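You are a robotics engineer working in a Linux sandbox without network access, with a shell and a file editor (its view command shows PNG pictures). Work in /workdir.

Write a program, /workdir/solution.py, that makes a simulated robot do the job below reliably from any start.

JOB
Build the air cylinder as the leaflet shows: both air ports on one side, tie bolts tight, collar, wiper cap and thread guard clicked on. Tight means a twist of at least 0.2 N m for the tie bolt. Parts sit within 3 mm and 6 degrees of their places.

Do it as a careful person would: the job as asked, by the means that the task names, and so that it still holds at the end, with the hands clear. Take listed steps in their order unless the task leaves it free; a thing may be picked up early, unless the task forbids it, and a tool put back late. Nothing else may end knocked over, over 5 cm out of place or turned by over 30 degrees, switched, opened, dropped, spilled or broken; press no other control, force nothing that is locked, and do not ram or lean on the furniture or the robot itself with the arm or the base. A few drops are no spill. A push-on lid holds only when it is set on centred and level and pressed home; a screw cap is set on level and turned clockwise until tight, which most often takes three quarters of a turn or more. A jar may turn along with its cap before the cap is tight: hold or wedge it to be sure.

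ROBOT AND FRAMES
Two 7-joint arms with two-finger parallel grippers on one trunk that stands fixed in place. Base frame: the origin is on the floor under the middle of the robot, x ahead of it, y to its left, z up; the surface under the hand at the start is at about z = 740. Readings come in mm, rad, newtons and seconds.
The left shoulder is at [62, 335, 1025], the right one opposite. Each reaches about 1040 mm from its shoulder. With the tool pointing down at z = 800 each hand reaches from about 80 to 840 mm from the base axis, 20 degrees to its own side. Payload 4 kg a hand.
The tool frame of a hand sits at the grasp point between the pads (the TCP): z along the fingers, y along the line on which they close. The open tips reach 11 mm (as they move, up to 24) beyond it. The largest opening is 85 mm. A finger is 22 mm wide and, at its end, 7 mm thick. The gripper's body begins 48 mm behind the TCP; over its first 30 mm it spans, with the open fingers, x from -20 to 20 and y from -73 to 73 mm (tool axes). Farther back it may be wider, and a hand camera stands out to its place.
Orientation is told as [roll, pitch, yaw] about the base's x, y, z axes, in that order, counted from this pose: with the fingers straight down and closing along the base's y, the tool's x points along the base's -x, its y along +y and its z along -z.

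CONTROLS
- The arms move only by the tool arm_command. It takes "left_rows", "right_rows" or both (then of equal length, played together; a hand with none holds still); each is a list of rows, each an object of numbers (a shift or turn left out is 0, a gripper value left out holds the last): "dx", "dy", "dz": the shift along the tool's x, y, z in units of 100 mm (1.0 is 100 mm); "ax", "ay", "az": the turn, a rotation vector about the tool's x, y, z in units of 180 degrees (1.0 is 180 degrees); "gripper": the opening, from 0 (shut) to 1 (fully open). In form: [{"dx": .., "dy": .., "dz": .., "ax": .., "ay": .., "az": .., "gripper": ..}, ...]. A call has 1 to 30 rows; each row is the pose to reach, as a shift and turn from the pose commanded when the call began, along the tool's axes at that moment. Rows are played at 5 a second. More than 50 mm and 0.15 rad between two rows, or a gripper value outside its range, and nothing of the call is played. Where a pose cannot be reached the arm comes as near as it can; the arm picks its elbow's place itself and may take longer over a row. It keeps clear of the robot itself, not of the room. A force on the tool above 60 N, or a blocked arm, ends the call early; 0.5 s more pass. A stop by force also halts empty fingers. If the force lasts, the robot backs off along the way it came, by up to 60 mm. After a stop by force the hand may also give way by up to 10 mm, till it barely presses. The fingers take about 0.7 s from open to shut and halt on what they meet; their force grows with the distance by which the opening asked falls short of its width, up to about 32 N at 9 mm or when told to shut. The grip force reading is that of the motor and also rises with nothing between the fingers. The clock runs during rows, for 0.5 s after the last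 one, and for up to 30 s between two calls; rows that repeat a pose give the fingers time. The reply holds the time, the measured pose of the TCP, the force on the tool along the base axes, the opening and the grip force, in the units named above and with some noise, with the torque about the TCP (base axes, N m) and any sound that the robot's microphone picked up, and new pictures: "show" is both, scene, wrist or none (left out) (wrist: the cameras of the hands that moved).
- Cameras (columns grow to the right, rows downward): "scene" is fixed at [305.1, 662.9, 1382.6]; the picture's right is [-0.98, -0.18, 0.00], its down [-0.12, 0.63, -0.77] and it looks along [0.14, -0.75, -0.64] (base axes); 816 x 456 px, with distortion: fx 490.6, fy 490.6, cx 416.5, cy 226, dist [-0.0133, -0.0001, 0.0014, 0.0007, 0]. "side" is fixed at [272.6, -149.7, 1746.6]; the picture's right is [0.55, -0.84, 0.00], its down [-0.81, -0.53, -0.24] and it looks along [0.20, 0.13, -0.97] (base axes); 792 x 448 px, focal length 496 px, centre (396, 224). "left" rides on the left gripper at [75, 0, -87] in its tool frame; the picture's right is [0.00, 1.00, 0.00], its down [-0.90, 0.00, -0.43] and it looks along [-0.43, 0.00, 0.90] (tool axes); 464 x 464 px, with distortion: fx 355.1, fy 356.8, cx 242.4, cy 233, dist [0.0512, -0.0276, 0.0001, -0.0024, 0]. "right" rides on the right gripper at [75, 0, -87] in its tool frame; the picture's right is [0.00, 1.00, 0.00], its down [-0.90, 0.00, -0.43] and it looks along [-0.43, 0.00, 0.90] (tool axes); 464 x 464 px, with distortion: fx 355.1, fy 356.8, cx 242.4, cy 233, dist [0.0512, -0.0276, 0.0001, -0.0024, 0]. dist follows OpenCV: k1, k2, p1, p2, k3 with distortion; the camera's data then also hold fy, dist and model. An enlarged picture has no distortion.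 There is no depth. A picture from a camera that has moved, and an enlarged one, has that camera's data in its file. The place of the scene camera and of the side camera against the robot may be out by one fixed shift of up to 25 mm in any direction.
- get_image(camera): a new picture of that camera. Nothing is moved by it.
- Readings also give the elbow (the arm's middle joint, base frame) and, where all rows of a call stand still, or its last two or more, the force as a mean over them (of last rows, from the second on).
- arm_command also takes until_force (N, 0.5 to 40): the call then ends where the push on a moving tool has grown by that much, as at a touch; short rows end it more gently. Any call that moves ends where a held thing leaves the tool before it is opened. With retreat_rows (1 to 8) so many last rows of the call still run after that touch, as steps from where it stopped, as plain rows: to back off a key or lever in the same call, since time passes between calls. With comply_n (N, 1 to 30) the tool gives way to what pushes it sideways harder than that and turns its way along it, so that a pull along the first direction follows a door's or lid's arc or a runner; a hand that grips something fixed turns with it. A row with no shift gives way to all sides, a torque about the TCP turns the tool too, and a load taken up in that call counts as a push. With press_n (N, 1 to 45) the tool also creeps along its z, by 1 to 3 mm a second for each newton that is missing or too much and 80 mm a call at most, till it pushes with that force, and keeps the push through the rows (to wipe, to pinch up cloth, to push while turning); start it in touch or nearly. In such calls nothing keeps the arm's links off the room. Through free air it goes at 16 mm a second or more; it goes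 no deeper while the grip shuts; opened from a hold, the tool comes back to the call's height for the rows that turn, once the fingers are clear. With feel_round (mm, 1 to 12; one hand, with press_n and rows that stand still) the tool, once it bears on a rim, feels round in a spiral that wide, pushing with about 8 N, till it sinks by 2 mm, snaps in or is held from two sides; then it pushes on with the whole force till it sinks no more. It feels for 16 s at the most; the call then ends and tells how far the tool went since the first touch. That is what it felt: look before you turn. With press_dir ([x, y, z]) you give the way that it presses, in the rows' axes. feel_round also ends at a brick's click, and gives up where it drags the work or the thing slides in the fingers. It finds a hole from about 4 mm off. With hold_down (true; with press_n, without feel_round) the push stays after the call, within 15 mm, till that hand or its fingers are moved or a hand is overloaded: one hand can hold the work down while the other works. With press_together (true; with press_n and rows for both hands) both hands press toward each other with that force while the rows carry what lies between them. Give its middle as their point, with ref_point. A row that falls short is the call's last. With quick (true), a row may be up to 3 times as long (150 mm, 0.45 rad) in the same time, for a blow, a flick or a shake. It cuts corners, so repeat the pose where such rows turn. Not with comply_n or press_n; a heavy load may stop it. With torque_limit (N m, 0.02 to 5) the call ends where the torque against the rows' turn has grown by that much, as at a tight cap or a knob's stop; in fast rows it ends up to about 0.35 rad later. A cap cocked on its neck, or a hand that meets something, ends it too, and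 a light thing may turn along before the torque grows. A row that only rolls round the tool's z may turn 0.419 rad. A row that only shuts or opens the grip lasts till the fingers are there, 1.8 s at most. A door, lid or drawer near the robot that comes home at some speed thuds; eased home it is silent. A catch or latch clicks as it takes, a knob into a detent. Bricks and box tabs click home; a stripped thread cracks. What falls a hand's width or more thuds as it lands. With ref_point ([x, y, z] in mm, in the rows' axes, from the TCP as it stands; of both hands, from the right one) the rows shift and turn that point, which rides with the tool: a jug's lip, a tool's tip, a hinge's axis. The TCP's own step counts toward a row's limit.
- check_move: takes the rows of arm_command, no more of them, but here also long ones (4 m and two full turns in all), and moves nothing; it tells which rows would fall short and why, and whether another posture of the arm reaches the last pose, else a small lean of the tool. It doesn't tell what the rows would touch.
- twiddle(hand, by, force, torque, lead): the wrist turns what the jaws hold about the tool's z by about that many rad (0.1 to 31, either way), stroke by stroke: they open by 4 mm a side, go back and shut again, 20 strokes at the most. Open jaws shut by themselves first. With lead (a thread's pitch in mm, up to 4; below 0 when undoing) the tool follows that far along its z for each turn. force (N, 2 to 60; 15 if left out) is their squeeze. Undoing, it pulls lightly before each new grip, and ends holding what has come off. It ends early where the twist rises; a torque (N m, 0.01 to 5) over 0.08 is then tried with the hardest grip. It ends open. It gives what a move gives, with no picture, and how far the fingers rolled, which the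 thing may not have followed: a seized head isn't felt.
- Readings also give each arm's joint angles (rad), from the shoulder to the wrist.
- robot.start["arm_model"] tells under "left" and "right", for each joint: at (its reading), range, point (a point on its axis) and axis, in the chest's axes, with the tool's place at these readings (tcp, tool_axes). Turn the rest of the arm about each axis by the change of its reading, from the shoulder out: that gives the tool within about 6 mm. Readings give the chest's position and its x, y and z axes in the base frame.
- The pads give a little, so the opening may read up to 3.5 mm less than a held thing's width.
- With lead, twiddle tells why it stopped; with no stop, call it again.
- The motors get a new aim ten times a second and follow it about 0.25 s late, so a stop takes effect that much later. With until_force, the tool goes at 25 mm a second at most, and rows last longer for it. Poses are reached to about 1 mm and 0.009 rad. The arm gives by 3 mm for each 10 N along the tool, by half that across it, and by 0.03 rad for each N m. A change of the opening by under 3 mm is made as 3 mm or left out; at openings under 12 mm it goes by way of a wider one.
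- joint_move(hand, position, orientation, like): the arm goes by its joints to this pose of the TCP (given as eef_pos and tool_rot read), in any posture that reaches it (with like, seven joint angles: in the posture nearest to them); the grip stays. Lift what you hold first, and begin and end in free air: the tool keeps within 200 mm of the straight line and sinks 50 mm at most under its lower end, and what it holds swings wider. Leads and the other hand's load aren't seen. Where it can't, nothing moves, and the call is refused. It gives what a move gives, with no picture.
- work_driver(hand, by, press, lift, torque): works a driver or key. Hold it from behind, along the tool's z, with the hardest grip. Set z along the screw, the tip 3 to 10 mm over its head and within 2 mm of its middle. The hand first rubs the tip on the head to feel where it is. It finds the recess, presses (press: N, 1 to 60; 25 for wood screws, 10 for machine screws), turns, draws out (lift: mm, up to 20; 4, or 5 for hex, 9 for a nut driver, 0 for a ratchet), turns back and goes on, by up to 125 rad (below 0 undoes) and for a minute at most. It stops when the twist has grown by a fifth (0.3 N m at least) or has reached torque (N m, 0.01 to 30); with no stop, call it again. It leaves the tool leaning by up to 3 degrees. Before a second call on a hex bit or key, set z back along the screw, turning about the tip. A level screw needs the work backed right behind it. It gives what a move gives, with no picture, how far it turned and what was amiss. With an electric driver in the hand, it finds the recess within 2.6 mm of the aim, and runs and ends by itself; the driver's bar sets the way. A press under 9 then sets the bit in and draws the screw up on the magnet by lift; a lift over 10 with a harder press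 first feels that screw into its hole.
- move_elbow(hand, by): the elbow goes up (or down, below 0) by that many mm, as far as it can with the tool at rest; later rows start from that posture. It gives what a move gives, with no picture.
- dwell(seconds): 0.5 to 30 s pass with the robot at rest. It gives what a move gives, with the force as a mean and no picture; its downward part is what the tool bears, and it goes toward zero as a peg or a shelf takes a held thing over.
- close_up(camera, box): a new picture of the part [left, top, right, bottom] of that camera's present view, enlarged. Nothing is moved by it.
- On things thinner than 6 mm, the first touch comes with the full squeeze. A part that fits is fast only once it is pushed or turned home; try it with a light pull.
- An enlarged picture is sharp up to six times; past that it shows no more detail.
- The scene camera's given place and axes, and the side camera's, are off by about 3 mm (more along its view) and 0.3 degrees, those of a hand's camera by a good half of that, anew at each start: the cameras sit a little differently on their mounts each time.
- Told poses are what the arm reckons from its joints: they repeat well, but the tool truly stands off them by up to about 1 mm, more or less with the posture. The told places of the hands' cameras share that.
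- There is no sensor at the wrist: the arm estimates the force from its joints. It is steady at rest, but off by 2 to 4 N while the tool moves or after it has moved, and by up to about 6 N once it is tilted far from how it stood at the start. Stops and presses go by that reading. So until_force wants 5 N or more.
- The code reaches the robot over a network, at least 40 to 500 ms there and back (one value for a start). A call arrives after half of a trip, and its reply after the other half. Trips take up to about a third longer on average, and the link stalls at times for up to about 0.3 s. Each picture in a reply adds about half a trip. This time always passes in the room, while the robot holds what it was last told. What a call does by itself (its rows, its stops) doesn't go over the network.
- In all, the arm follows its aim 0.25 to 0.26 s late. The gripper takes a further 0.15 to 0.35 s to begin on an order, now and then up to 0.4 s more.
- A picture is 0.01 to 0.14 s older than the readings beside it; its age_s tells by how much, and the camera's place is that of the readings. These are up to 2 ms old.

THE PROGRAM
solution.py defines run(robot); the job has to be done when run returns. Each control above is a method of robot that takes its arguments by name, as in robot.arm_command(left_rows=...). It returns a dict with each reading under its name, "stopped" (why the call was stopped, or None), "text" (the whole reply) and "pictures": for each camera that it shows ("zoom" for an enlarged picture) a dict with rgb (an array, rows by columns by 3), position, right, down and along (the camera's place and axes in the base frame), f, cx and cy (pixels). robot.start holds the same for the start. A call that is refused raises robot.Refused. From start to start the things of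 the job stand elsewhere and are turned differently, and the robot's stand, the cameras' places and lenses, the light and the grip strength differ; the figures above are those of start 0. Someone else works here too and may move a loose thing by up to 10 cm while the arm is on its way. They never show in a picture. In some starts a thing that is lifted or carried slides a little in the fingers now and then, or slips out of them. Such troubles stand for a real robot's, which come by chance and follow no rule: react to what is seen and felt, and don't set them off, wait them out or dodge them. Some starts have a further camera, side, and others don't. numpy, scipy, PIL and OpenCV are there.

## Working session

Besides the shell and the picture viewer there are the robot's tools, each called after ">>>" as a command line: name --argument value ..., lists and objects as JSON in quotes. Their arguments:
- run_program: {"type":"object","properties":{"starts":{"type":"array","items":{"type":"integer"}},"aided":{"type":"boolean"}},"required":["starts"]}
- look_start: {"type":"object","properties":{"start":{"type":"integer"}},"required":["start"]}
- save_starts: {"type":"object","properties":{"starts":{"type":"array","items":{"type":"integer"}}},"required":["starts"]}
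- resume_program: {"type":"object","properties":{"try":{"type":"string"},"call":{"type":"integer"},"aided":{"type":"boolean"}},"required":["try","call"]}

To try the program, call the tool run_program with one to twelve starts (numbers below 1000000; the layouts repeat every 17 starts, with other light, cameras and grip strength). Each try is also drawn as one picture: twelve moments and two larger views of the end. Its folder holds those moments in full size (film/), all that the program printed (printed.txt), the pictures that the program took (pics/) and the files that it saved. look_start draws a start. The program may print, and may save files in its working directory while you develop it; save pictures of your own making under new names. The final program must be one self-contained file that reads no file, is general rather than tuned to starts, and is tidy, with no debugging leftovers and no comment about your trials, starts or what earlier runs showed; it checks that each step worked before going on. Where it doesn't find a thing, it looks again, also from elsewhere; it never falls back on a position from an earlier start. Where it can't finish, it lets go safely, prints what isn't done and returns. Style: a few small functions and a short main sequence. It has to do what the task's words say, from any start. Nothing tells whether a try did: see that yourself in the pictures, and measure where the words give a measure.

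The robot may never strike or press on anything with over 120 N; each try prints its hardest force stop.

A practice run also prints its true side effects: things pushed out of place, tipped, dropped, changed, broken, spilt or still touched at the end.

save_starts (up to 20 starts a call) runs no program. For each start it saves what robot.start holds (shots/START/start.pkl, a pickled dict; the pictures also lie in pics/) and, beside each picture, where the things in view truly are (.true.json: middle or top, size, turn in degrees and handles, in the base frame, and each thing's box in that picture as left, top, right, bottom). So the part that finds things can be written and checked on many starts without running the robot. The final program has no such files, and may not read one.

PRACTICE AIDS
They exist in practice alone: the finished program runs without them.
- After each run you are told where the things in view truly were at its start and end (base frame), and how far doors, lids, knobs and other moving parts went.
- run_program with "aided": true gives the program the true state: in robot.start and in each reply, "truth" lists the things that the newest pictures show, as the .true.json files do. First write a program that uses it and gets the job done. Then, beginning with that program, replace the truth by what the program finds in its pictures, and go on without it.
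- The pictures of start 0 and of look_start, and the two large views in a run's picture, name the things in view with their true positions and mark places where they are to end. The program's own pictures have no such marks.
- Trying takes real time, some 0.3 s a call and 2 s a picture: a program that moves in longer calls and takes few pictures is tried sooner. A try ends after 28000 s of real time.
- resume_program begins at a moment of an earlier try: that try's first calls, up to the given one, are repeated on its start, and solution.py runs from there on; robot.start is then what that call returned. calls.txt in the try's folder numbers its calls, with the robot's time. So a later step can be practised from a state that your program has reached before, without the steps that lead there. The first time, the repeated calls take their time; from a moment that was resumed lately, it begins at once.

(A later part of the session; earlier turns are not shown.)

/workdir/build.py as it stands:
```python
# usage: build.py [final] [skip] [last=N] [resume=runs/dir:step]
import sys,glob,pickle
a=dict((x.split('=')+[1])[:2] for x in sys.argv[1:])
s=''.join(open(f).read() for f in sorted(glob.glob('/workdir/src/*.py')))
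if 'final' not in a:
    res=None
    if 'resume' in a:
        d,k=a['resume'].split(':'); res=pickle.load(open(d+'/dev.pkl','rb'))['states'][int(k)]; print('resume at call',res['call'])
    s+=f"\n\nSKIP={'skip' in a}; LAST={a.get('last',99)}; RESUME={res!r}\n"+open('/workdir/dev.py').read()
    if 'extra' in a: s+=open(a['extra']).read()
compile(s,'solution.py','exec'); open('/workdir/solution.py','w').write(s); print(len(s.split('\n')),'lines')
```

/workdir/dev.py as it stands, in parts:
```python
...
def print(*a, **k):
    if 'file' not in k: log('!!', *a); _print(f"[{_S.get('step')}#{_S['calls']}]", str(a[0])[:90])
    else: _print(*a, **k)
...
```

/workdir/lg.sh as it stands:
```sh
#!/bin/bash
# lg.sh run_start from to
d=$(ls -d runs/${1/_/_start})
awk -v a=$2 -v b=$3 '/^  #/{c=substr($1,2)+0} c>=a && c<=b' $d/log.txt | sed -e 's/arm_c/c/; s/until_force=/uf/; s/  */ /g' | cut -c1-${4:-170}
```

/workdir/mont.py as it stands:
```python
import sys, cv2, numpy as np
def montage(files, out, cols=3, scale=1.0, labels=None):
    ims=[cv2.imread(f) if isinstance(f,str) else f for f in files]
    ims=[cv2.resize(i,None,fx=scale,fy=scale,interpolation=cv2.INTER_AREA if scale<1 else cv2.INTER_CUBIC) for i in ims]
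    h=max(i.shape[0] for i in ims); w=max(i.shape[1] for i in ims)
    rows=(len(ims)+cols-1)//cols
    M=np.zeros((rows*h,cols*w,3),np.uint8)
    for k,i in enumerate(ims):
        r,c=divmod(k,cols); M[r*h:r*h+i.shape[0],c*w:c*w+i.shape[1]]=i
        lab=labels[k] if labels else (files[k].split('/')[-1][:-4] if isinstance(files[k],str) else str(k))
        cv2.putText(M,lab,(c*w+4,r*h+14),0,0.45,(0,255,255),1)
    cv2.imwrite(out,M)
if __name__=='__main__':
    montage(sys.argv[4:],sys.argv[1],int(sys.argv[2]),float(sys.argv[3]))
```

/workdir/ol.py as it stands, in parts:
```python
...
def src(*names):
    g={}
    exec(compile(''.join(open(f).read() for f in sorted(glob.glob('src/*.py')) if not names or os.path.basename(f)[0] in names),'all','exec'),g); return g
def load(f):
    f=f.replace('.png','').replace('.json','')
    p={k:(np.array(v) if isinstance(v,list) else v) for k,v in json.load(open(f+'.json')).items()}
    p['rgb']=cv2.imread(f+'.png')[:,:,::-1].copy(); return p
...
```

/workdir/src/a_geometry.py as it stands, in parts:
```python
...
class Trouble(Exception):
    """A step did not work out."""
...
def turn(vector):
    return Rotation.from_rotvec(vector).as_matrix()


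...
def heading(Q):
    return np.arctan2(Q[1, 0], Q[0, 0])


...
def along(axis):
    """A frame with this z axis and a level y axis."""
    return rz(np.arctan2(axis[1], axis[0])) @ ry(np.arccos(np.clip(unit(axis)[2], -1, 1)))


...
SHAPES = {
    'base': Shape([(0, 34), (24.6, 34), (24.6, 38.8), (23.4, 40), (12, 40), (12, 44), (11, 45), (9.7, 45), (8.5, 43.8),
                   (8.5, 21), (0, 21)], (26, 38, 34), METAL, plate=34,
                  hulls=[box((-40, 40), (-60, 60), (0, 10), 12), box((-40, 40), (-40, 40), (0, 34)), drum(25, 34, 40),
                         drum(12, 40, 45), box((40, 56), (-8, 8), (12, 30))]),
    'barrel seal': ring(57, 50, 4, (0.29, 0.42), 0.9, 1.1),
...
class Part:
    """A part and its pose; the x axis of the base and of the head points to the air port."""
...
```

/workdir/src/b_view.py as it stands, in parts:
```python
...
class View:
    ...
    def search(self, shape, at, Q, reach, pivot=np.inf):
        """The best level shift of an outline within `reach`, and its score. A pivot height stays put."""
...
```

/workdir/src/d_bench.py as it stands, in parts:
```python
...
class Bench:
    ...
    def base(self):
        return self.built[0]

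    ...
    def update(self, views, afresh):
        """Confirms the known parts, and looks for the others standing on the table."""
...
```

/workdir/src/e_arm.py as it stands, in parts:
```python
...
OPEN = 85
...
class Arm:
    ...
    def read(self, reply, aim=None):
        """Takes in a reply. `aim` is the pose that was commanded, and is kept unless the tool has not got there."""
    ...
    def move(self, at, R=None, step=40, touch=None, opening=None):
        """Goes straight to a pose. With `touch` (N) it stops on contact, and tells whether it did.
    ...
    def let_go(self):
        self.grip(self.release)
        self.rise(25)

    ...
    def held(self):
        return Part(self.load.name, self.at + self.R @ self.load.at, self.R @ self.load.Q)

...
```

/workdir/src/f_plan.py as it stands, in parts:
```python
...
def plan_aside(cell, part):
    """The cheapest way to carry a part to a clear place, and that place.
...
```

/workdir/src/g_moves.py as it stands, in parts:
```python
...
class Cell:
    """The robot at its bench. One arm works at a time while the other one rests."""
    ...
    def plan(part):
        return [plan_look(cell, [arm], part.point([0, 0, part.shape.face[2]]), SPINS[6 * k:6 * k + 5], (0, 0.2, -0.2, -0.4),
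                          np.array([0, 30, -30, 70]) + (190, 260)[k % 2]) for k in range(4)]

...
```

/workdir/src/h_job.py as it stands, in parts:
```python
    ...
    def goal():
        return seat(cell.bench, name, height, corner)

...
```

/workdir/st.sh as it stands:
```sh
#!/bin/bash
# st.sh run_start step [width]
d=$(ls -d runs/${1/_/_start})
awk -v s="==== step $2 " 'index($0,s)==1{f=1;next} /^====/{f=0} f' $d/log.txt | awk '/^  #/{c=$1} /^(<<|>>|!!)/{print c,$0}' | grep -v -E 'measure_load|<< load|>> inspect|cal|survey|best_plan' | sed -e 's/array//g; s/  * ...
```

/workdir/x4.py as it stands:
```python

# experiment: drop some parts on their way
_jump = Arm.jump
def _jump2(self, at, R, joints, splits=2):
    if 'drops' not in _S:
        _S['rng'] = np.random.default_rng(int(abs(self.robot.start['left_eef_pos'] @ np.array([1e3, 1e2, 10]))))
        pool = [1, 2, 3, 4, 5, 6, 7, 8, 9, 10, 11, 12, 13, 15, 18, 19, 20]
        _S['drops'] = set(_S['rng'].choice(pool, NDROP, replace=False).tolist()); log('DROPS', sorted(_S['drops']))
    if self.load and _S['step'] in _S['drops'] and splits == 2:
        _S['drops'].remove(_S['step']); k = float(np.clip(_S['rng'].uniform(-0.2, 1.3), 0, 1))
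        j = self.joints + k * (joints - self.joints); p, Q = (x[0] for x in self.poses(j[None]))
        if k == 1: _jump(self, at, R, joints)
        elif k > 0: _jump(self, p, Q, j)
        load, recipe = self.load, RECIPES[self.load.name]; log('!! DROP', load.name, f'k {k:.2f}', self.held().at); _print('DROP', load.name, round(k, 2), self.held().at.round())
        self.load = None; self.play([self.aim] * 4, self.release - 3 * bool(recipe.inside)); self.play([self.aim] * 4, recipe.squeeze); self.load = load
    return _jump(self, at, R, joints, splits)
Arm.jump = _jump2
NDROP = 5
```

```bash
cd /workdir && cat ol.py && cat > t31.py <<'EOF'
from ol import *
G=src(); globals().update(G)
import pickle,sys
class FR:
    class Refused(Exception): pass
    start=pickle.load(open('shots/0/start.pkl','rb'))
def mk(d,k):
    st=pickle.load(open(d+'/dev.pkl','rb'))['states'][k]
    c=Cell(FR()); b=c.bench; P=lambda L:[Part(n,np.array(a),np.array(Q)) for n,a,Q in L]
    b.rack,b.leaflet=[tuple(map(np.array,st[k])) for k in ('rack','leaflet')]; b.loose,b.built=P(st['loose']),P(st['built'])
    for a in c.arms: a.at=a.rest*1.
    return c
if __name__=='__main__':
    c=mk('runs/049_start116',20); b=c.bench
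    Q=along(np.array([-1,-0.04,0.0])); part=Part('thread guard',np.array([478,58.3,906])-Q@SHAPES['thread guard'].middle,Q); b.loose=[part]
    print([(p.name,p.at.round()) for p in b.built[-8:]], np.degrees(heading(b.base.Q)))
    for play in (14,10,7,5):
        G['spread']=lambda name,recipe,play=play: recipe.inside or min(OPEN,max(recipe.width,2*SHAPES[name].face[1] if recipe.tips<2 and not recipe.wall else 0)+play)
        t0=time.time(); plan,goal=plan_aside(c,part); print(play,plan.cost,goal and goal.Q[:,2],time.time()-t0)
EOF
python3 t31.py
```

```text
# offline helpers
import json,glob,os,time,numpy as np,cv2
from mont import montage
from lay import truth
np.set_printoptions(precision=2,suppress=True,linewidth=200)
def src(*names):
    g={}
    exec(compile(''.join(open(f).read() for f in sorted(glob.glob('src/*.py')) if not names or os.path.basename(f)[0] in names),'all','exec'),g); return g
def load(f):
    f=f.replace('.png','').replace('.json','')
    p={k:(np.array(v) if isinstance(v,list) else v) for k,v in json.load(open(f+'.json')).items()}
    p['rgb']=cv2.imread(f+'.png')[:,:,::-1].copy(); return p
def surveys():
    for d in sorted(glob.glob('runs/025_*')+glob.glob('runs/026_*')):
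        s=int(d.split('start')[1]); yield s,[load(f) for f in sorted(glob.glob(d+'/pics/*.png')) if '/000_' not in f]
NAMES={'cylinder base':'base','cylinder barrel':'barrel','cylinder head':'head'}
def true_parts(s):
    out=[]
    for t in truth(s%17):
        n=NAMES.get(t['name'],t['name']); c=np.array([*t['centre'][:2],t['foot_top_z'][0]],float); a=np.radians(t['yaw'])
        if n in('base','head'):
            out.append((n,c,a,t))
        else: out.append((n,c,a,t))
    return out
def draw(v,items,s=1.5):
    im=cv2.resize(v.told['rgb'][:,:,::-1],None,fx=s,fy=s,interpolation=cv2.INTER_CUBIC)
    for S,c,Q,col in items:
        P,uv,n=v.outline(S,np.array(c,float),Q)
        for u in uv: cv2.circle(im,tuple(np.round(((u+0.5)*s-0.5)*8).astype(int)),7,col,-1,cv2.LINE_AA,3)
    return im
def all_surveys():
    seen=set()
    for d in sorted(glob.glob('runs/0[2-9]*')+glob.glob('runs/[1-9]*')):
        s=int(d.split('start')[1])
        if s<17 or s in seen or int(d[5:8])<25: continue
        fs=sorted([f for f in glob.glob(d+'/pics/*.png') if '/000_' not in f],key=lambda f:int(f.split('/')[-1].split('_')[0]))[:6]
        if len(fs)==6 and not any('zoom' in f or 'scene' in f for f in fs): seen.add(s); yield s,fs
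[('stepped seal', array([448.,  54., 868.])), ('head', array([448.,  54., 871.])), ('tie bolt', array([418.,  25., 764.])), ('tie bolt', array([479.,  84., 764.])), ('tie bolt', array([478.,  24., 764.])), ('tie bolt', array([419.,  85., 764.])), ('guide bush', array([448.,  54., 892.])), ('wiper cap', array([448.,  54., 909.]))] 178.91441367726645
14 inf None 11.03526258468628
10 inf None 11.08573865890503
7 inf None 11.03700041770935
5 inf None 11.060508251190186
```

```bash
cd /workdir && python3 - <<'EOF'
import glob,re
import numpy as np
for d in sorted(glob.glob('runs/*')):
    if int(d[5:8])<36: continue
    try: L=open(d+'/log.txt').read().split('\n')
    except: continue
    for i,l in enumerate(L):
        if 'slipped' in l and l.startswith('!!'):
            js=[k for k in range(i) if L[k].startswith('>> pick')]
            if not js: continue
            j=js[-1]
            if any('DROP' in x for x in L[j:i]): continue
            calls=[x for x in L[j:i] if x.startswith('  #') and ' p[' in x]
            goal=[x for x in L[j:i] if x.startswith('>> put')]
            P=lambda x:np.array([float(v) for v in re.search(r'p\[(.*?)\]',x).group(1).split(',')])
            g=np.array([float(v) for v in re.search(r'goal \[(.*?)\]',goal[0]).group(1).split()]) if goal else None
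            p=P(calls[-2])
            print(d[5:],l.split('the ')[1].split(' slipped')[0],'z',round(p[2]),'dist to goal',None if g is None else round(np.linalg.norm((p-g)[:2])),calls[-2].split()[1],end=' | ')
EOF
```

```text
036_start45 magnet ring z 786 dist to goal None arm_c | 037_start59 thread guard z 990 dist to goal 58 joint | 038_start68 thread guard z 986 dist to goal None joint | 038_start72 bumper ring z 986 dist to goal None arm_c | 038_start75 thread guard z 790 dist to goal None arm_c | 038_start75 guide bush z 998 dist to goal None joint | 039_start74 stepped seal z 945 dist to goal 1 arm_c | 039_start78 stepped seal z 946 dist to goal 2 arm_c | 039_start78 guide bush z 802 dist to goal None arm_c | 039_start79 stepped seal z 946 dist to goal 0 arm_c | 039_start80 stepped seal z 946 dist to goal 0 arm_c | 039_start82 barrel z 890 dist to goal None arm_c | 039_start82 stepped seal z 947 dist to goal 0 arm_c | 039_start83 stepped seal z 948 dist to goal 0 arm_c | 039_start83 tie bolt z 1127 dist to goal 69 joint | 040_start89 guide ring z 984 dist to goal 384 arm_c | 040_start89 head z 844 dist to goal None arm_c | 040_start90 magnet ring z 953 dist to goal 169 arm_c | 040_start90 tie bolt z 803 dist to goal None arm_c | 040_start90 thread guard z 997 dist to goal 330 joint | 044_start92 base z 991 dist to goal 81 arm_c | 046_start87 piston rod z 1004 dist to goal 420 arm_c | 047_start102 piston disc z 985 dist to goal 208 arm_c | 049_start107 piston seal z 970 dist to goal 17 arm_c | 049_start107 piston disc z 986 dist to goal 129 joint | 049_start107 guide bush z 1005 dist to goal 165 joint | 049_start109 tie bolt z 932 dist to goal None arm_c | 049_start113 collar z 988 dist to goal 68 joint | 049_start113 tie bolt z 1125 dist to goal 108 joint | 049_start115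 piston seal z 977 dist to goal 138 joint | 049_start116 wiper cap z 997 dist to goal 85 joint | 049_start116 thread guard z 988 dist to goal 85 joint | 051_start113 collar z 884 dist to goal None arm_c | 051_start113 collar z 971 dist to goal 118 arm_c | 052_start202 guide bush z 803 dist to goal None arm_c | 052_start203 piston rod z 881 dist to goal 660 arm_c | 052_start203 magnet ring z 936 dist to goal 162 arm_c | 052_start206 magnet ring z 952 dist to goal 114 arm_c | 052_start206 barrel z 1047 dist to goal 219 arm_c | 052_start206 tie bolt z 963 dist to goal None arm_c | 
```

```bash
cd /workdir && cat > x11.py <<'EOF'

RESUME['loose'] = [p for p in RESUME['loose'] if p[0] != 'piston disc']; RESUME['call'] = 724
EOF
python3 build.py resume=runs/052_start203:8 last=9 extra=x11.py; sed -n 1195,1201p runs/049_start116/log.txt | cut -c1-150
```

```text
resume at call 703
1989 lines
  #806 arm_c r t2570.4 n4  p[578.1, -418.0, 819.6] F[0.5, 0.1, 1.5] w18.7
>> put goal [448.4   54.39 925.  ] entry 940
  #807 arm_c r t2572.2 n6  p[578.2, -417.7, 990.4] F[0.1, 0.0, 1.2] w18.7
  #808 joint r t2578.1 n0  p[501.7, -11.3, 988.3] F[-0.5, 0.4, 0.9] w0.0 STOP stopped (right hand): the held thing left the tool; the commanded pose H
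  #809 arm_c r t2580.0 n4  p[502.9, -13.2, 988.2] F[0.1, -0.5, 0.2] w26.8
!! Trouble: the thread guard slipped out of the fingers
>> survey 
```

>>> resume_program --try "052_start203" --call 724 --aided true

```text
start 203: the program ran to its end; ended at 2367 s after 66 calls; force stops 0; side effects: none; picture: runs/053_start203/film.png
truly, at the start (base frame, mm): cylinder base middle [557.0, -6.0, 762.0], turned 179.0 degrees; barrel seal middle [665.0, -90.0, 755.0], turned -90.0 degrees; bumper ring middle [710.0, 132.0, 744.0], turned -137.0 degrees; piston rod middle [810.0, -404.0, 756.0], turned 81.0 degrees; piston seal middle [539.0, 122.0, 744.0], turned -74.0 degrees; guide ring middle [545.0, -179.0, 745.0], turned 94.0 degrees; magnet ring middle [635.0, 116.0, 744.0], turned -174.0 degrees; piston seal middle [445.0, -102.0, 744.0], turned -143.0 degrees; piston disc middle [406.0, -313.0, 744.0], turned 63.0 degrees; cylinder barrel middle [699.0, 29.0, 788.0], turned -76.0 degrees; stepped seal middle [447.0, 124.0, 745.0], turned 79.0 degrees; cylinder head middle [523.0, -320.0, 759.0], turned -115.0 degrees; guide bush middle [376.0, -8.0, 753.0], turned 178.0 degrees; tie bolt middle [666.0, -161.0, 826.0], turned -90.0 degrees; tie bolt middle [666.0, -217.0, 826.0], turned -90.0 degrees; tie bolt middle [666.0, -273.0, 826.0], turned -90.0 degrees
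truly, at the end (base frame, mm): cylinder base middle [556.0, -10.0, 762.0], turned 179.0 degrees; barrel seal middle [556.0, -18.0, 776.0], turned 134.0 degrees; bumper ring middle [557.0, -18.0, 784.0], turned 179.0 degrees; piston rod middle [557.0, -18.0, 852.0], turned 12.0 degrees; piston seal middle [556.0, -18.0, 825.0], turned -75.0 degrees; guide ring middle [557.0, -17.0, 808.0], turned -15.0 degrees; magnet ring middle [556.0, -17.0, 817.0], turned 162.0 degrees; piston seal middle [557.0, -17.0, 798.0], turned -141.0 degrees; piston disc middle [557.0, -18.0, 834.0], turned -10.0 degrees; cylinder barrel middle [699.0, 29.0, 788.0], turned -76.0 degrees; stepped seal middle [447.0, 124.0, 745.0], turned 79.0 degrees; cylinder head middle [523.0, -320.0, 759.0], turned -115.0 degrees; guide bush middle [376.0, -8.0, 753.0], turned 178.0 degrees; tie bolt middle [666.0, -161.0, 826.0], turned -90.0 degrees; tie bolt middle [666.0, -217.0, 826.0], turned -90.0 degrees; tie bolt middle [666.0, -273.0, 826.0], turned -90.0 degrees
[8#724] Trouble: a piston disc is not found
[10#787] Not done: mount the barrel; mount the stepped seal; mount the head; set in tie bolt 1; set
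MB 234 t 2366.4 real 59 calls 790
```

```bash
cd /workdir && ./st.sh 053_203 8 170 | head -20; grep judged runs/053_start203/log.txt; cat > x11.py <<'EOF'

RESUME['loose'] = [p for p in RESUME['loose'] if p[0] != 'thread guard']; RESUME['call'] = 809
EOF
python3 build.py resume=runs/049_start116:20 extra=x11.py
```

```text
 !! Trouble: a piston disc is not found
#750 << inspect (([-0.37, 0.05, 0.38]), ([0.1, -0.2, 0.1]))
   judged 0.59 dz 0.0 col 0.91 vis 0.77
   judged 0.45 dz 3.0 col 0.88 vis 0.60
   judged 0.47 dz 1.5 col 0.89 vis 0.64
resume at call 798
1989 lines
```

>>> resume_program --try "049_start116" --call 809 --aided true

```text
start 116: the program ran to its end; ended at 2647 s after 41 calls; force stops 0; side effects: none; picture: runs/054_start116/film.png
truly, at the start (base frame, mm): cylinder base middle [439.0, 54.0, 762.0], turned -91.0 degrees; barrel seal middle [565.0, -40.0, 755.0], turned -90.0 degrees; bumper ring middle [329.0, 21.0, 744.0], turned 67.0 degrees; piston rod middle [305.0, -250.0, 828.0], turned -81.0 degrees; piston seal middle [497.0, -89.0, 744.0], turned 93.0 degrees; guide ring middle [676.0, -219.0, 745.0], turned 137.0 degrees; magnet ring middle [468.0, 269.0, 744.0], turned -135.0 degrees; piston seal middle [540.0, 37.0, 744.0], turned 50.0 degrees; piston disc middle [416.0, -58.0, 744.0], turned 12.0 degrees; cylinder barrel middle [348.0, 254.0, 788.0], turned -74.0 degrees; stepped seal middle [571.0, 133.0, 745.0], turned -150.0 degrees; cylinder head middle [432.0, -257.0, 759.0], turned -83.0 degrees; guide bush middle [299.0, 131.0, 753.0], turned -132.0 degrees; tie bolt middle [566.0, -111.0, 826.0], turned -90.0 degrees; tie bolt middle [566.0, -167.0, 826.0], turned -90.0 degrees; tie bolt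 middle [566.0, -223.0, 826.0], turned -90.0 degrees
truly, at the end (base frame, mm): cylinder base middle [440.0, 55.0, 762.0], turned -91.0 degrees; barrel seal middle [448.0, 54.0, 776.0], turned -45.0 degrees; bumper ring middle [448.0, 55.0, 784.0], turned 78.0 degrees; piston rod middle [448.0, 55.0, 852.0], turned -171.0 degrees; piston seal middle [448.0, 55.0, 798.0], turned -147.0 degrees; guide ring middle [448.0, 55.0, 808.0], turned 123.0 degrees; piston seal middle [448.0, 54.0, 825.0], turned 21.0 degrees; piston disc middle [448.0, 55.0, 834.0], turned -96.0 degrees; cylinder barrel middle [448.0, 54.0, 826.0], turned -27.0 degrees; stepped seal middle [448.0, 54.0, 873.0], turned 118.0 degrees; cylinder head middle [440.0, 54.0, 890.0], turned -91.0 degrees; guide bush middle [448.0, 55.0, 905.0], turned 149.0 degrees; tie bolt middle [418.0, 85.0, 844.0], turned -137.0 degrees; tie bolt middle [477.0, 24.0, 844.0], turned -80.0 degrees; tie bolt middle [478.0, 84.0, 844.0], turned -173.0 degrees; tie bolt middle [417.0, 25.0, 844.0], turned -167.0 degrees
[20#809] Trouble: a thread guard is not found
[20#848] The cylinder is assembled.
MB 239 t 2646.6 real 55 calls 850
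```

```bash
cd /workdir; ./st.sh 054_116 20 170 | head -20; cat > x11.py <<'EOF'

RESUME['loose'] = [p for p in RESUME['loose'] if p[0] != 'collar']; RESUME['call'] = 487
EOF
python3 build.py resume=runs/049_start113:9 last=9 extra=x11.py
```

```text
 !! Trouble: a thread guard is not found
#835 << inspect (([-0.12, 0.64, 1.71]), ([0.7, 0.1, -0. ]))
#835 >> press_home 
#848 << inspect (([-0.14, 0.32, 1.12]), ([0.7, 0.1, -0. ]))
#848 !! The cylinder is assembled.
resume at call 315
1989 lines
```

>>> resume_program --try "049_start113" --call 487 --aided true

```text
start 113: the program ran to its end; ended at 1679 s after 186 calls; force stops 0; side effects: none; picture: runs/055_start113/film.png
truly, at the start (base frame, mm): cylinder base middle [461.0, 73.0, 762.0], turned -92.0 degrees; barrel seal middle [565.0, -40.0, 755.0], turned -90.0 degrees; bumper ring middle [356.0, -7.0, 744.0], turned -136.0 degrees; piston rod middle [666.0, -235.0, 828.0], turned -177.0 degrees; piston seal middle [320.0, -105.0, 744.0], turned 89.0 degrees; guide ring middle [389.0, -197.0, 745.0], turned 57.0 degrees; magnet ring middle [420.0, 212.0, 744.0], turned -61.0 degrees; piston seal middle [299.0, -213.0, 744.0], turned -16.0 degrees; piston disc middle [307.0, 158.0, 744.0], turned -60.0 degrees; cylinder barrel middle [452.0, -94.0, 788.0], turned -150.0 degrees; stepped seal middle [572.0, 288.0, 745.0], turned -163.0 degrees; cylinder head middle [446.0, -365.0, 759.0], turned -113.0 degrees; guide bush middle [534.0, 196.0, 753.0], turned 2.0 degrees; tie bolt middle [566.0, -111.0, 826.0], turned -90.0 degrees; tie bolt middle [566.0, -167.0, 826.0], turned -90.0 degrees; tie bolt middle [566.0, -223.0, 826.0], turned -90.0 degrees
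truly, at the end (base frame, mm): cylinder base middle [462.0, 73.0, 762.0], turned -92.0 degrees; barrel seal middle [470.0, 73.0, 776.0], turned 73.0 degrees; bumper ring middle [470.0, 73.0, 784.0], turned -137.0 degrees; piston rod middle [470.0, 73.0, 852.0], turned -166.0 degrees; piston seal middle [471.0, 72.0, 825.0], turned 69.0 degrees; guide ring middle [470.0, 73.0, 808.0], turned 37.0 degrees; magnet ring middle [470.0, 72.0, 817.0], turned -66.0 degrees; piston seal middle [471.0, 73.0, 798.0], turned 173.0 degrees; piston disc middle [470.0, 73.0, 834.0], turned -18.0 degrees; cylinder barrel middle [452.0, -94.0, 788.0], turned -150.0 degrees; stepped seal middle [572.0, 288.0, 745.0], turned -163.0 degrees; cylinder head middle [446.0, -365.0, 759.0], turned -113.0 degrees; guide bush middle [534.0, 196.0, 753.0], turned 2.0 degrees; tie bolt middle [566.0, -111.0, 826.0], turned -90.0 degrees; tie bolt middle [566.0, -167.0, 826.0], turned -90.0 degrees; tie bolt middle [566.0, -223.0, 826.0], turned -90.0 degrees
[9#487] Trouble: a collar is not found
[9#529] Trouble: the collar is not home
[10#670] Not done: mount the barrel; mount the stepped seal; mount the head; set in tie bolt 1; set
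MB 267 t 1679.2 real 300 calls 673
```

View /workdir/runs/054_start116/film.png

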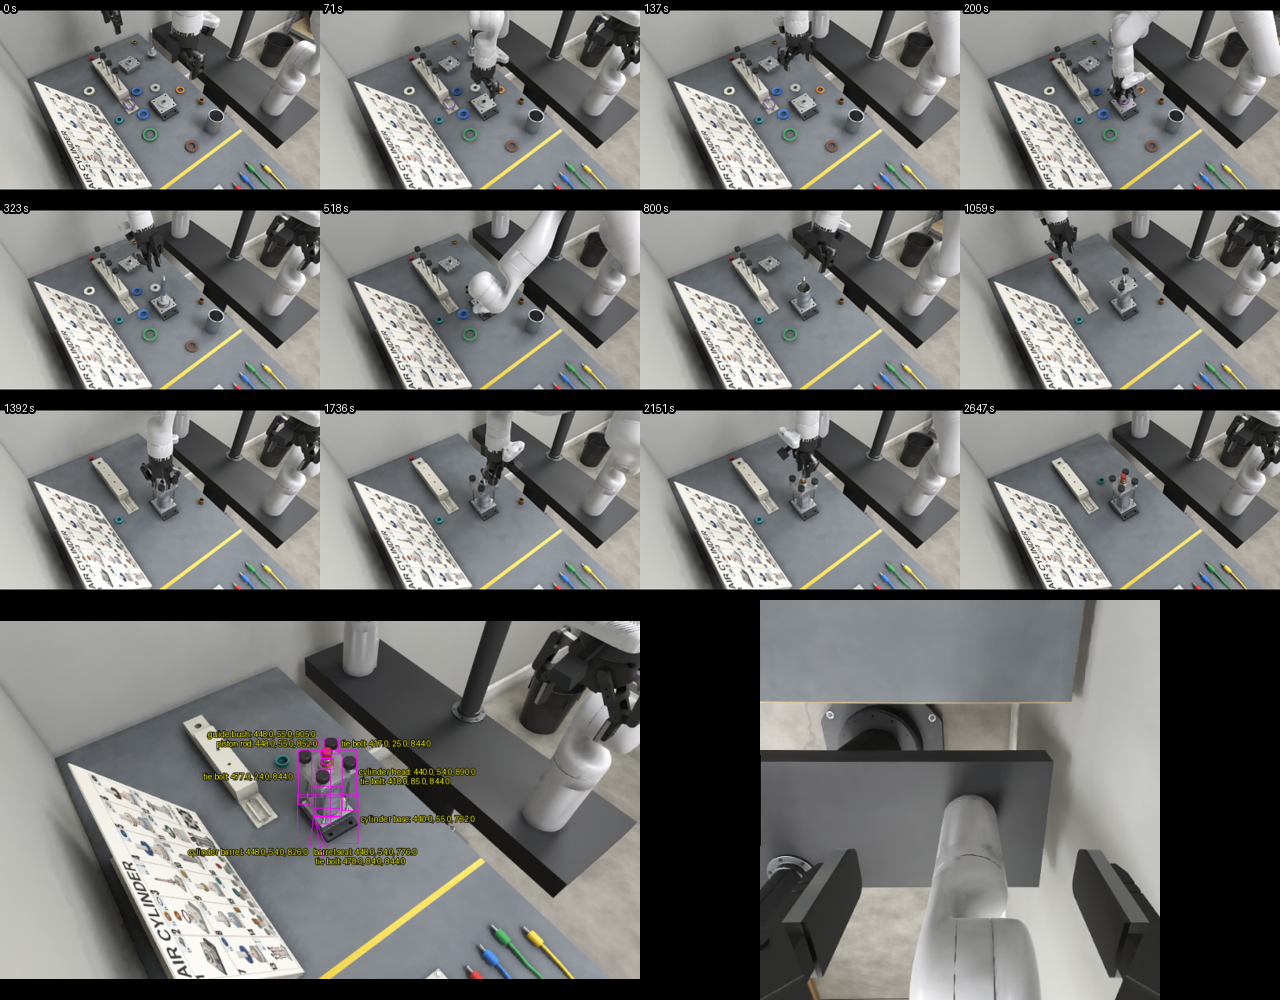

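```bash
cd /workdir && ./lg.sh 054_116 830 850 200 | head -40; ./st.sh 055_113 9 170 | head -50; head -c 600 runs/054_start116/calls.txt; sed -n '805,812p' runs/049_start116/calls.txt | cut -c1-120
```

```text
 #830 c r t2603.3 n2 uf12 p[420.0, -349.9, 1078.9] F[-0.2, 0.5, 0.5] w85.3
 #831 get_image right
<< survey missing ['thread guard'] rack [564.5 -42. 740. ] base [448. 54. 740.] 0.00; barrel seal [448. 54. 774.] 0.00; bumper ring [448. 54. 780.] 0.00; piston rod [448. 54. 764.] 0.00; piston seal [
>> inspect 
 #832 joint r t2613.0 n0 p[448.4, 9.2, 1044.2] F[-0.3, -1.1, 1.2] w85.3
 #833 c r t2613.9 n2 uf12 p[448.5, 9.2, 1044.5] F[-0.3, -1.0, 1.5] w85.3
 #834 close_up right
 fit head [447.93 54.82 870.58] moved [-0.47 0.43 -0.42] rot [ -0. 0. 179.2] score 0.47 col 0.88 vis 0.24
 #835 close_up right
 fit thread guard [447.8 55.47 926.71] moved [-0.02 -0.16 0.21] rot [ 0.7 0.1 179.1] score 0.80 col 0.96 vis 1.00
<< inspect (array([-0.12, 0.64, 1.71]), array([ 0.7, 0.1, -0. ]))
 judged 0.75 dz 1.5 col 0.96 vis 1.00
>> press_home 
 #836 joint r t2618.8 n0 p[448.2, 54.6, 988.8] F[0.0, -0.3, 1.5] w85.3
 #837 c r t2620.5 n2 uf12 p[448.2, 54.6, 988.9] F[-0.2, -0.6, 1.5] w13.5
 #838 c r t2622.3 n4 p[448.2, 54.6, 988.9] F[-0.2, -0.5, 1.5] w3.1
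 #839 c r t2624.9 n10 uf6 p[448.7, 55.1, 969.7] F[0.1, -0.3, 1.6] w0.0 STOP stopped in row 10 (right hand): the force on the tool changed by as mu
 #840 c r t2627.3 n9 press_n=30 p[449.4, 55.7, 968.3] F[-5.4, -5.5, 29.4] w0.0 HEARD snap
 #841 c r t2628.4 n3 p[449.2, 55.8, 968.6] F[-2.0, -1.3, 9.2] w0.0
 #842 c r t2629.3 n3 p[448.7, 55.4, 979.8] F[0.0, -0.2, -0.8] w0.0 STOP stopped in row 3 (right hand): the held thing left the tool; the comma
 #843 c r t2630.2 n2 p[449.3, 56.1, 983.8] F[-0.1, 0.0, -0.7] w2.1
 #844 c r t2632.0 n4 p[449.3, 56.1, 983.8] F[-0.1, 0.1, -0.7] w12.7
>> inspect 
 #845 joint r t2636.5 n0 p[447.9, 10.3, 1045.2] F[0.1, -0.3, 0.3] w12.7
 #846 c r t2638.6 n2 uf12 p[448.2, 9.6, 1044.9] F[-0.2, -0.4, 0.6] w84.8
 #847 close_up right
 fit head [447.91 54.66 870.61] moved [-0.02 -0.16 -0.39] rot [ -0. 0. 179.2] score 0.45 col 0.92 vis 0.27
 #848 close_up right
 fit thread guard [447.76 54.98 926.12] moved [-0.04 0.42 -0.38] rot [ 0.7 0.1 179.2] score 0.78 col 0.96 vis 1.00
<< inspect (array([-0.14, 0.32, 1.12]), array([ 0.7, 0.1, -0. ]))
 judged 0.74 dz 1.5 col 0.96 vis 1.00
!! The cylinder is assembled.
 #849 joint r t2645.7 n0 p[240.1, -330.1, 1120.1] F[-0.7, 1.4, 0.7] w84.8
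 #850 c r t2646.6 n2 uf12 p[240.2, -330.1, 1120.0] F[-0.6, 1.6, 0.6] w84.8
 !! Trouble: a collar is not found
#514 << inspect (([-0.18, -0.2 , 0.39]), ([0.3, 0. , 92.5]))
#514 >> press_home 
#529 << inspect (([0.11, 0.02, 0.38]), ([-0. , -0.1, -0. ]))
#529 !! Trouble: the collar is not home
#556 << inspect (([0.19, 0.56, -0.12]), ([0.2, -0.2, -0.1]))
#556 << plan_aside collar cost 3.4 (([347.5, -70.5, 740. ]), ([0., 0., 1.]), 28) 0s
#556 >> set_aside 
#556 >> pick collar [470.28 72.48 837.88] right cost 3.4 lean 0.6 rise 0
#565 >> put goal [347.5 -70.5 740. ] entry 740
#572 << plan_aside collar cost 8.7 (([335.5, 49.5, 754. ]), ([-0., -1., 0.]), 28) 15s
#572 >> set_aside 
#572 >> pick collar [347.5 -70.5 751. ] left cost 8.7 lean 0.45 rise 0
#583 >> put goal [335.5 49.5 754. ] entry 754
#602 << identify collar near [336. 44. 754.] views 3 score 0.39 (([335.79, 45.14, 753.99]), ([-0. , 1. , 0.01])) 2s
#614 << identify collar near [336. 45. 754.] views 3 score 0.39 (([335.25, 44.92, 753.82]), ([0., 1., 0.])) 3s
#614 << plan_aside collar cost 9.1 (([335.5, 49.5, 740. ]), ([0., 0., 1.]), 28) 6s
#614 >> set_aside 
#614 >> pick collar [335.27 50.42 753.84] right cost 9.1 lean 0.79 rise 0
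#625 >> put goal [335.5 49.5 740. ] entry 740
#632 >> pick collar [335.5 49.5 740. ] right cost 1.6 lean 0.0 rise 31
#641 >> put goal [470.1 71.92 838. ] entry 940
#655 << inspect (([-0.02, -0.15, 1.93]), ([-0.5, -0. , -88.1]))
#655 >> press_home 
#670 << inspect (([0.32, 0.1 , 0.56]), ([0.2, -0. , 92.6]))
1 1.5 s move_elbow
2 2.9 s move_elbow
3 11.3 s joint_move
4 12.2 s arm_command
5 20.4 s joint_move
6 21.4 s arm_command
7 24.2 s joint_move
8 25.2 s arm_command
9 25.2 s get_image
10 27.9 s joint_move
11 28.8 s arm_command
12 28.9 s get_image
13 32.0 s joint_move
14 33.0 s arm_command
15 33.1 s get_image
16 37.3 s joint_move
17 38.2 s arm_command
18 41.1 s joint_move
19 42.1 s arm_command
20 42.1 s get_image
21 44.6 s joint_move
22 45.6 s arm_command
23 45.8 s get_image
24 48.5 s joint_move
25 49.5 s arm_command
26 49.5 s get_image
27 66.2 s joint_move
28 71.5 s arm_command
29 71.5 s close_up
805 2578.1 s joint_move
806 2580.0 s arm_command
807 2583.4 s joint_move
808 2585.2 s arm_command
809 2588.0 s joint_move
810 2588.9 s arm_command
811 2589.0 s get_image
812 2591.5 s joint_move
```

```bash
cd /workdir && cat sf.py | head -30; grep -n "fit collar" -B1 runs/055_start113/log.txt | grep -E "#|fit" | cut -c1-140; ls runs/055_start113/pics | head -80 | tr '\n' ' '
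```

```text
# show fits: sf.py runs/dir [from] [to] [name]
import sys,ol,pickle,cv2,numpy as np,glob
from mont import montage
g=ol.src()
def fits(d,lo=0,hi=1e9,name=''):
    D=pickle.load(open(d+'/dev.pkl','rb')); zs=sorted(glob.glob(d+'/pics/*zoom.png'),key=lambda f:int(f.split('/')[-1].split('_')[0]))
    calls=[int(l.split()[0].strip('#')) for l in open(d+'/log.txt') if l.split()[1:2]==['close_up']]
    zs=zs[len(zs)-len(calls):]
    for f in D['fits']:
        if lo<=f[0]<=hi and name in f[1] and f[0] in calls:
            v=g['View'](ol.load(zs[calls.index(f[0])])); v.eye,v.axes,v.grey=f[7:10]; v.hidden=np.unpackbits(f[10])[:v.hidden.size].reshape(v.hidden.shape).copy()
            yield f,v
if __name__=='__main__':
    ims,labs=[],[]
    for spec in sys.argv[1:]:
        a=spec.split(':'); d=glob.glob('runs/'+a[0].replace('_','_*')+'*')[0]
        for f,v in fits(d,int(a[1]) if a[1:] else 0,int(a[2]) if a[2:] else int(a[1]) if a[1:] else 1e9,a[3] if a[3:] else ''):
            im=ol.draw(v,[(g['SHAPES']['tie bolt'] if f[1]=='tip' else g['Part'](f[1],f[4],f[5]).gauge,f[4],f[5],(0,255,0))],1.0)
            cs=cv2.findContours(v.hidden,cv2.RETR_EXTERNAL,cv2.CHAIN_APPROX_SIMPLE)[0]; cv2.drawContours(im,cs,-1,(0,0,255),1)
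            ims.append(im); labs.append(f'{a[0]} #{f[0]} {f[1]} {f[6]:.2f}')
    n=len(ims); montage(ims,'m1.png',min(n,3 if n<=9 else 4),1.0 if n<=9 else 0.8,labs); print(n)
33-  #514 close_up right
34:    fit collar [470.08  71.76 837.9 ] moved [-0.05  0.28 -0.1 ] rot [  0.3  -0.1 177.8] score 0.68 col 0.41 vis 0.71
35:    fit collar [470.05  71.39 838.39] moved [-0.08 -0.4  -1.71] rot [  0.3   0.  -89.6] score 0.68 col 0.41 vis 0.72
55-  #529 close_up right
56:    fit collar [470.46  72.   838.38] moved [-0.09  0.72 -1.12] rot [ -0.   -0.1 177.8] score 0.69 col 0.40 vis 0.71
57:    fit collar [470.44  72.21 838.24] moved [-0.11 -0.27 -1.86] rot [  0.3  -0.1 -89.7] score 0.67 col 0.40 vis 0.71
91-  #556 close_up right
92:    fit collar [470.28  72.48 837.88] moved [-0.01  0.06 -0.12] rot [  0.2  -0.2 177.8] score 0.70 col 0.40 vis 0.71
93:    fit collar [470.28  72.19 838.25] moved [-0.01 -0.23 -1.85] rot [  0.3  -0.2 -89.9] score 0.68 col 0.41 vis 0.71
102-  #560 close_up right
103:    fit collar [470.37  72.29 837.84] moved [ 0.09 -0.18 -0.04] rot [  0.2  -0.2 177.8] score 0.58 col 0.23 vis 0.74
126-  #578 close_up left
127:    fit collar [347.77 -69.55 750.83] moved [ 0.27  0.95 -0.17] rot [-0.  -0.  -2.2] score 0.55 col 0.76 vis 1.00
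176-  #620 close_up right
177:    fit collar [336.73  48.94 753.  ] moved [ 1.45 -1.48 -0.83] rot [  57.3   -0.3 -177.9] score 0.55 col 0.78 vis 1.00
196-  #636 close_up right
197:    fit collar [335.59  49.45 739.68] moved [ 0.09 -0.05 -0.32] rot [   0.    -0.  -177.9] score 0.59 col 0.98 vis 1.00
208-  #645 close_up right
209:    fit collar [469.92  72.13 952.31] moved [-0.2   0.04 -0.17] rot [  0.3  -0.1 118.1] score 0.59 col 0.80 vis 0.82
223-  #655 close_up right
224:    fit collar [470.45  72.14 839.35] moved [ 0.09  0.23 -0.15] rot [ -0.1  -0.1 177.6] score 0.68 col 0.42 vis 0.62
225:    fit collar [470.44  71.56 839.93] moved [ 0.08  1.45 -0.17] rot [-0.5 -0.  89.8] score 0.69 col 0.42 vis 0.61
245-  #670 close_up right
246:    fit collar [470.57  72.27 838.08] moved [ 0.12 -0.    0.08] rot [  0.2  -0.1 177.9] score 0.70 col 0.42 vis 0.71
247:    fit collar [470.57  71.87 838.56] moved [ 0.12 -0.7  -1.54] rot [  0.2  -0.  -89.6] score 0.68 col 0.43 vis 0.70
542_zoom.json 542_zoom.png 548_left.json 548_left.png 551_left.json 551_left.png 554_left.json 554_left.png 559_right.json 559_right.png 562_right.json 562_right.png 565_right.json 565_right.png 568_zoom.json 568_zoom.png 569_zoom.json 569_zoom.png 584_zoom.json 584_zoom.png 585_zoom.json 585_zoom.png 591_left.json 591_left.png 594_left.json 594_left.png 597_left.json 597_left.png 602_right.json 602_right.png 605_right.json 605_right.png 608_right.json 608_right.png 611_zoom.json 611_zoom.png 612_zoom.json 612_zoom.png 617_zoom.json 617_zoom.png 636_zoom.json 636_zoom.png 652_zoom.json 652_zoom.png 656_zoom.json 656_zoom.png 660_zoom.json 660_zoom.png 665_zoom.json 665_zoom.png 669_zoom.json 669_zoom.png 673_zoom.json 673_zoom.png 679_zoom.json 679_zoom.png 696_zoom.json 696_zoom.png 705_zoom.json 705_zoom.png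 706_zoom.json 706_zoom.png 714_zoom.json 714_zoom.png 715_zoom.json 715_zoom.png 730_zoom.json 730_zoom.png 731_zoom.json 731_zoom.png 
```

```bash
cd /workdir && python3 - <<'EOF'
import cv2,numpy as np
from mont import montage
d='runs/055_start113/pics/'
ims=[];labs=[]
for n,l in ((612,'flipped on rod'),(636,'flipped on table'),(669,'wheel'),(696,'right on table'),(705,'right held'),(731,'right on rod')):
    im=cv2.imread(d+f'{n}_zoom.png'); ims.append(im); labs.append(l)
montage(ims,'m1.png',3,1.0,labs)
EOF
```

```text
(no output)
```

View /workdir/m1.png

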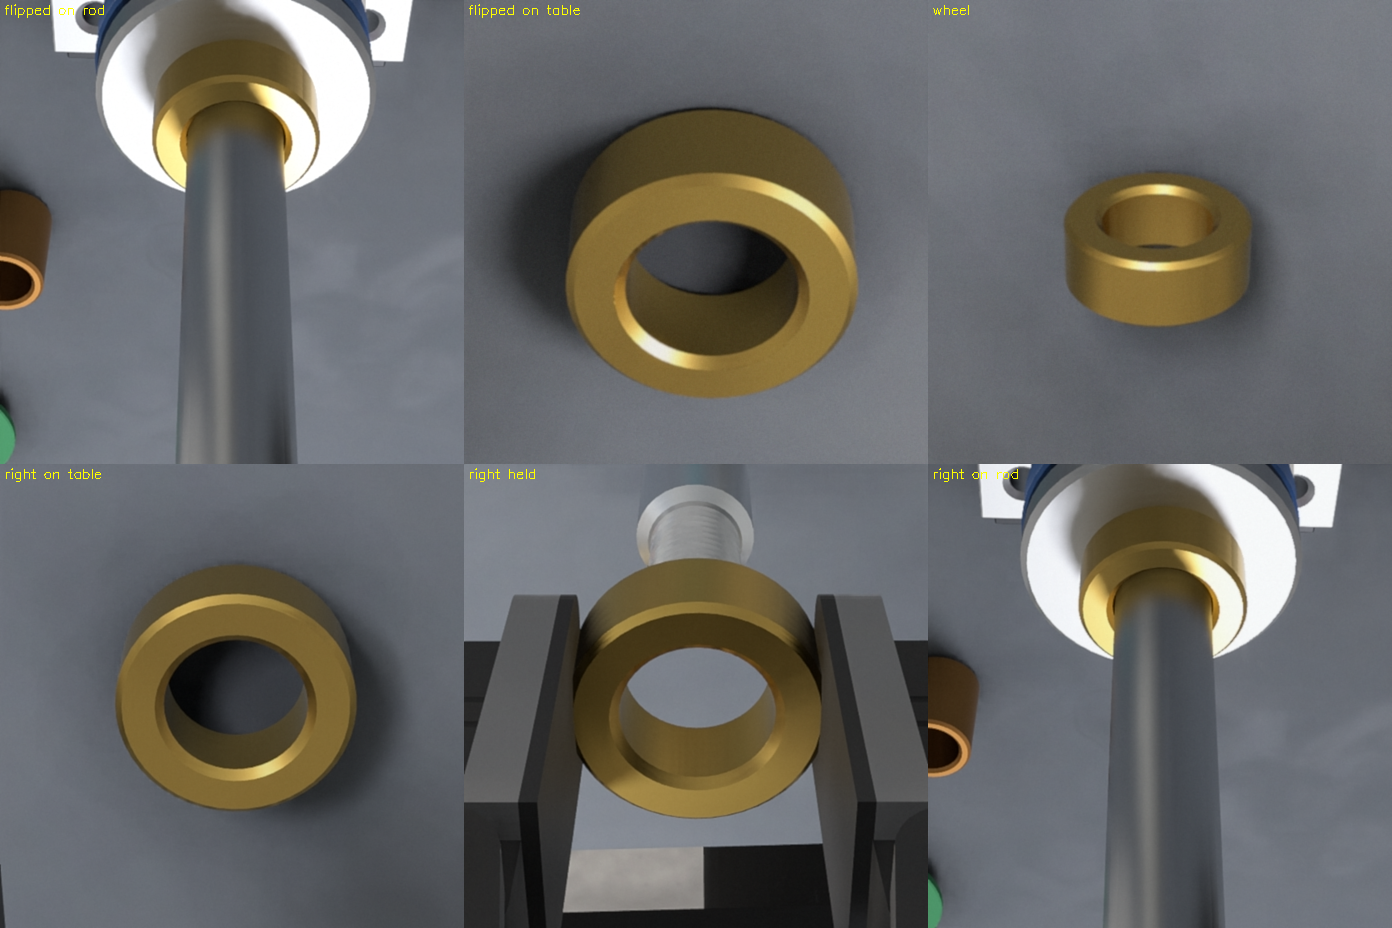

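```bash
cd /workdir && grep -c "Trouble" runs/047_start10*/log.txt; grep "==== step 8" runs/047_start100/log.txt; grep -c REFUSED runs/047_start100/log.txt; cat > x12.py <<'EOF'

# experiment: leave the disc askew at the top of the rod
_lower = lower
def lower(arm, height, slop):
    if arm.load.name == 'piston disc' and _S.setdefault('jams', 0) < 1:
        _S['jams'] += 1
        _lower(arm, 920.5, 2)
        part = arm.held(); T = turn(0.12 * arm.R[:, 1]); c = part.middle
        arm.move(c + T @ (arm.aim[0] - c), T @ arm.aim[1])
        arm.let_go(); raise Trouble('JAM')
    return _lower(arm, height, slop)
EOF
python3 build.py resume=runs/047_start100:8 last=8 extra=x12.py; awk '$2>440 && $2<520' runs/047_start100/calls.txt | head -60 | tr '\n' ';'
```

```text
runs/047_start100/log.txt:0
runs/047_start101/log.txt:0
runs/047_start102/log.txt:4
runs/047_start103/log.txt:1
runs/047_start104/log.txt:0
runs/047_start105/log.txt:1
runs/047_start106/log.txt:2
runs/047_start108/log.txt:1
==== step 8 mount ('piston disc', 89.7) call 274 t 688.9 real 296
8
resume at call 274
1998 lines
183 441.2 s arm_command;184 444.1 s arm_command;185 445.4 s arm_command;186 464.1 s arm_command;187 465.1 s arm_command;188 467.7 s arm_command;189 469.3 s arm_command;190 470.2 s arm_command;191 471.9 s arm_command;192 475.3 s joint_move;193 478.4 s arm_command;194 478.4 s close_up;195 478.6 s close_up;196 480.4 s arm_command;197 487.4 s joint_move;198 488.3 s arm_command;199 494.1 s joint_move;200 498.8 s arm_command;201 498.9 s close_up;202 500.4 s arm_command;203 501.5 s arm_command;204 511.4 s joint_move;
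```

```bash
cd /workdir && awk '$2>683 && $2<700' runs/047_start100/calls.txt | tr '\n' ';'; ./lg.sh 047_100 270 276
```

```text
269 685.0 s joint_move;270 688.9 s arm_command;271 689.0 s close_up;272 689.1 s close_up;273 691.0 s arm_command;274 697.3 s joint_move;275 699.6 s arm_command; #270 c l t674.7 n3 p[564.7, 33.6, 1015.5] F[-0.4, -2.3, -1.4] w63.4
 #271 joint l t685.0 n0 p[518.3, 13.3, 1013.5] F[1.1, -0.9, 0.0] w63.4
 #272 c l t688.9 n4 uf12 p[517.9, 12.7, 932.1] F[1.3, -1.6, -0.6] w85.1
 #273 close_up left
 fit base [561.84 24.24 740.14] moved [-0.15 -0.21 0.14] rot [ 0. 0. -179.6] score 0.77 col 0.88 vis 0.38
 #274 close_up left
 fit piston seal [561.07 23.6 821.21] moved [-0.37 0.06 0.21] rot [ -0.1 0.4 -179.7] score 0.57 col 0.91 vis 0.86
<< inspect (array([-0.77, -0.64, 0.21]), array([-0.1, 0.4, -0.2]))
 judged 0.47 dz 0.0 col 0.90 vis 0.86
==== step 8 mount ('piston disc', 89.7) call 274 t 688.9 real 296
<< best_plan cost 1.2 0s
>> pick piston disc [726.85 17.17 740. ] left cost 1.2 lean 0.15 rise 43
 #275 c l t691.0 n3 p[518.4, 13.3, 974.0] F[1.7, -1.5, -2.5] w85.1
 #276 joint l t697.3 n0 p[724.6, 18.4, 972.4] F[-0.3, -2.4, -1.2] w85.1
```

>>> resume_program --try "047_start100" --call 272 --aided true

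```text
start 100: the program ran to its end; ended at 809 s after 59 calls; force stops 0; side effects: none; picture: runs/056_start100/film.png
truly, at the start (base frame, mm): cylinder base middle [551.0, 29.0, 762.0], turned -90.0 degrees; barrel seal middle [715.0, -90.0, 755.0], turned -90.0 degrees; bumper ring middle [505.0, 153.0, 744.0], turned 32.0 degrees; piston rod middle [495.0, -228.0, 828.0], turned -156.0 degrees; piston seal middle [616.0, -88.0, 744.0], turned 159.0 degrees; guide ring middle [468.0, -379.0, 745.0], turned 161.0 degrees; magnet ring middle [657.0, 100.0, 744.0], turned -80.0 degrees; piston seal middle [644.0, 16.0, 744.0], turned 105.0 degrees; piston disc middle [724.0, 17.0, 744.0], turned 5.0 degrees; cylinder barrel middle [556.0, 232.0, 788.0], turned -12.0 degrees; stepped seal middle [422.0, 178.0, 745.0], turned -37.0 degrees; cylinder head middle [584.0, -333.0, 759.0], turned -100.0 degrees; guide bush middle [656.0, 161.0, 753.0], turned -60.0 degrees; tie bolt middle [716.0, -161.0, 826.0], turned -90.0 degrees; tie bolt middle [716.0, -217.0, 826.0], turned -90.0 degrees; tie bolt middle [716.0, -273.0, 826.0], turned -90.0 degrees
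truly, at the end (base frame, mm): cylinder base middle [554.0, 23.0, 762.0], turned -90.0 degrees; barrel seal middle [562.0, 23.0, 776.0], turned -135.0 degrees; bumper ring middle [561.0, 23.0, 784.0], turned -48.0 degrees; piston rod middle [561.0, 23.0, 852.0], turned -46.0 degrees; piston seal middle [562.0, 23.0, 798.0], turned -151.0 degrees; guide ring middle [562.0, 23.0, 808.0], turned -6.0 degrees; magnet ring middle [561.0, 23.0, 817.0], turned -85.0 degrees; piston seal middle [561.0, 23.0, 825.0], turned -136.0 degrees; piston disc middle [561.0, 23.0, 834.0], turned 40.0 degrees; cylinder barrel middle [556.0, 232.0, 788.0], turned -12.0 degrees; stepped seal middle [422.0, 178.0, 745.0], turned -37.0 degrees; cylinder head middle [584.0, -333.0, 759.0], turned -100.0 degrees; guide bush middle [656.0, 161.0, 753.0], turned -60.0 degrees; tie bolt middle [716.0, -161.0, 826.0], turned -90.0 degrees; tie bolt middle [716.0, -217.0, 826.0], turned -90.0 degrees; tie bolt middle [716.0, -273.0, 826.0], turned -90.0 degrees
[8#303] Trouble: JAM
[9#330] Not done: mount the collar; mount the barrel; mount the stepped seal; mount the head; set 
MB 239 t 808.6 real 58 calls 333
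```

```bash
cd /workdir && cp -r src src_bak7 && python3 build.py skip extra=x4.py
```

```text
2005 lines
```

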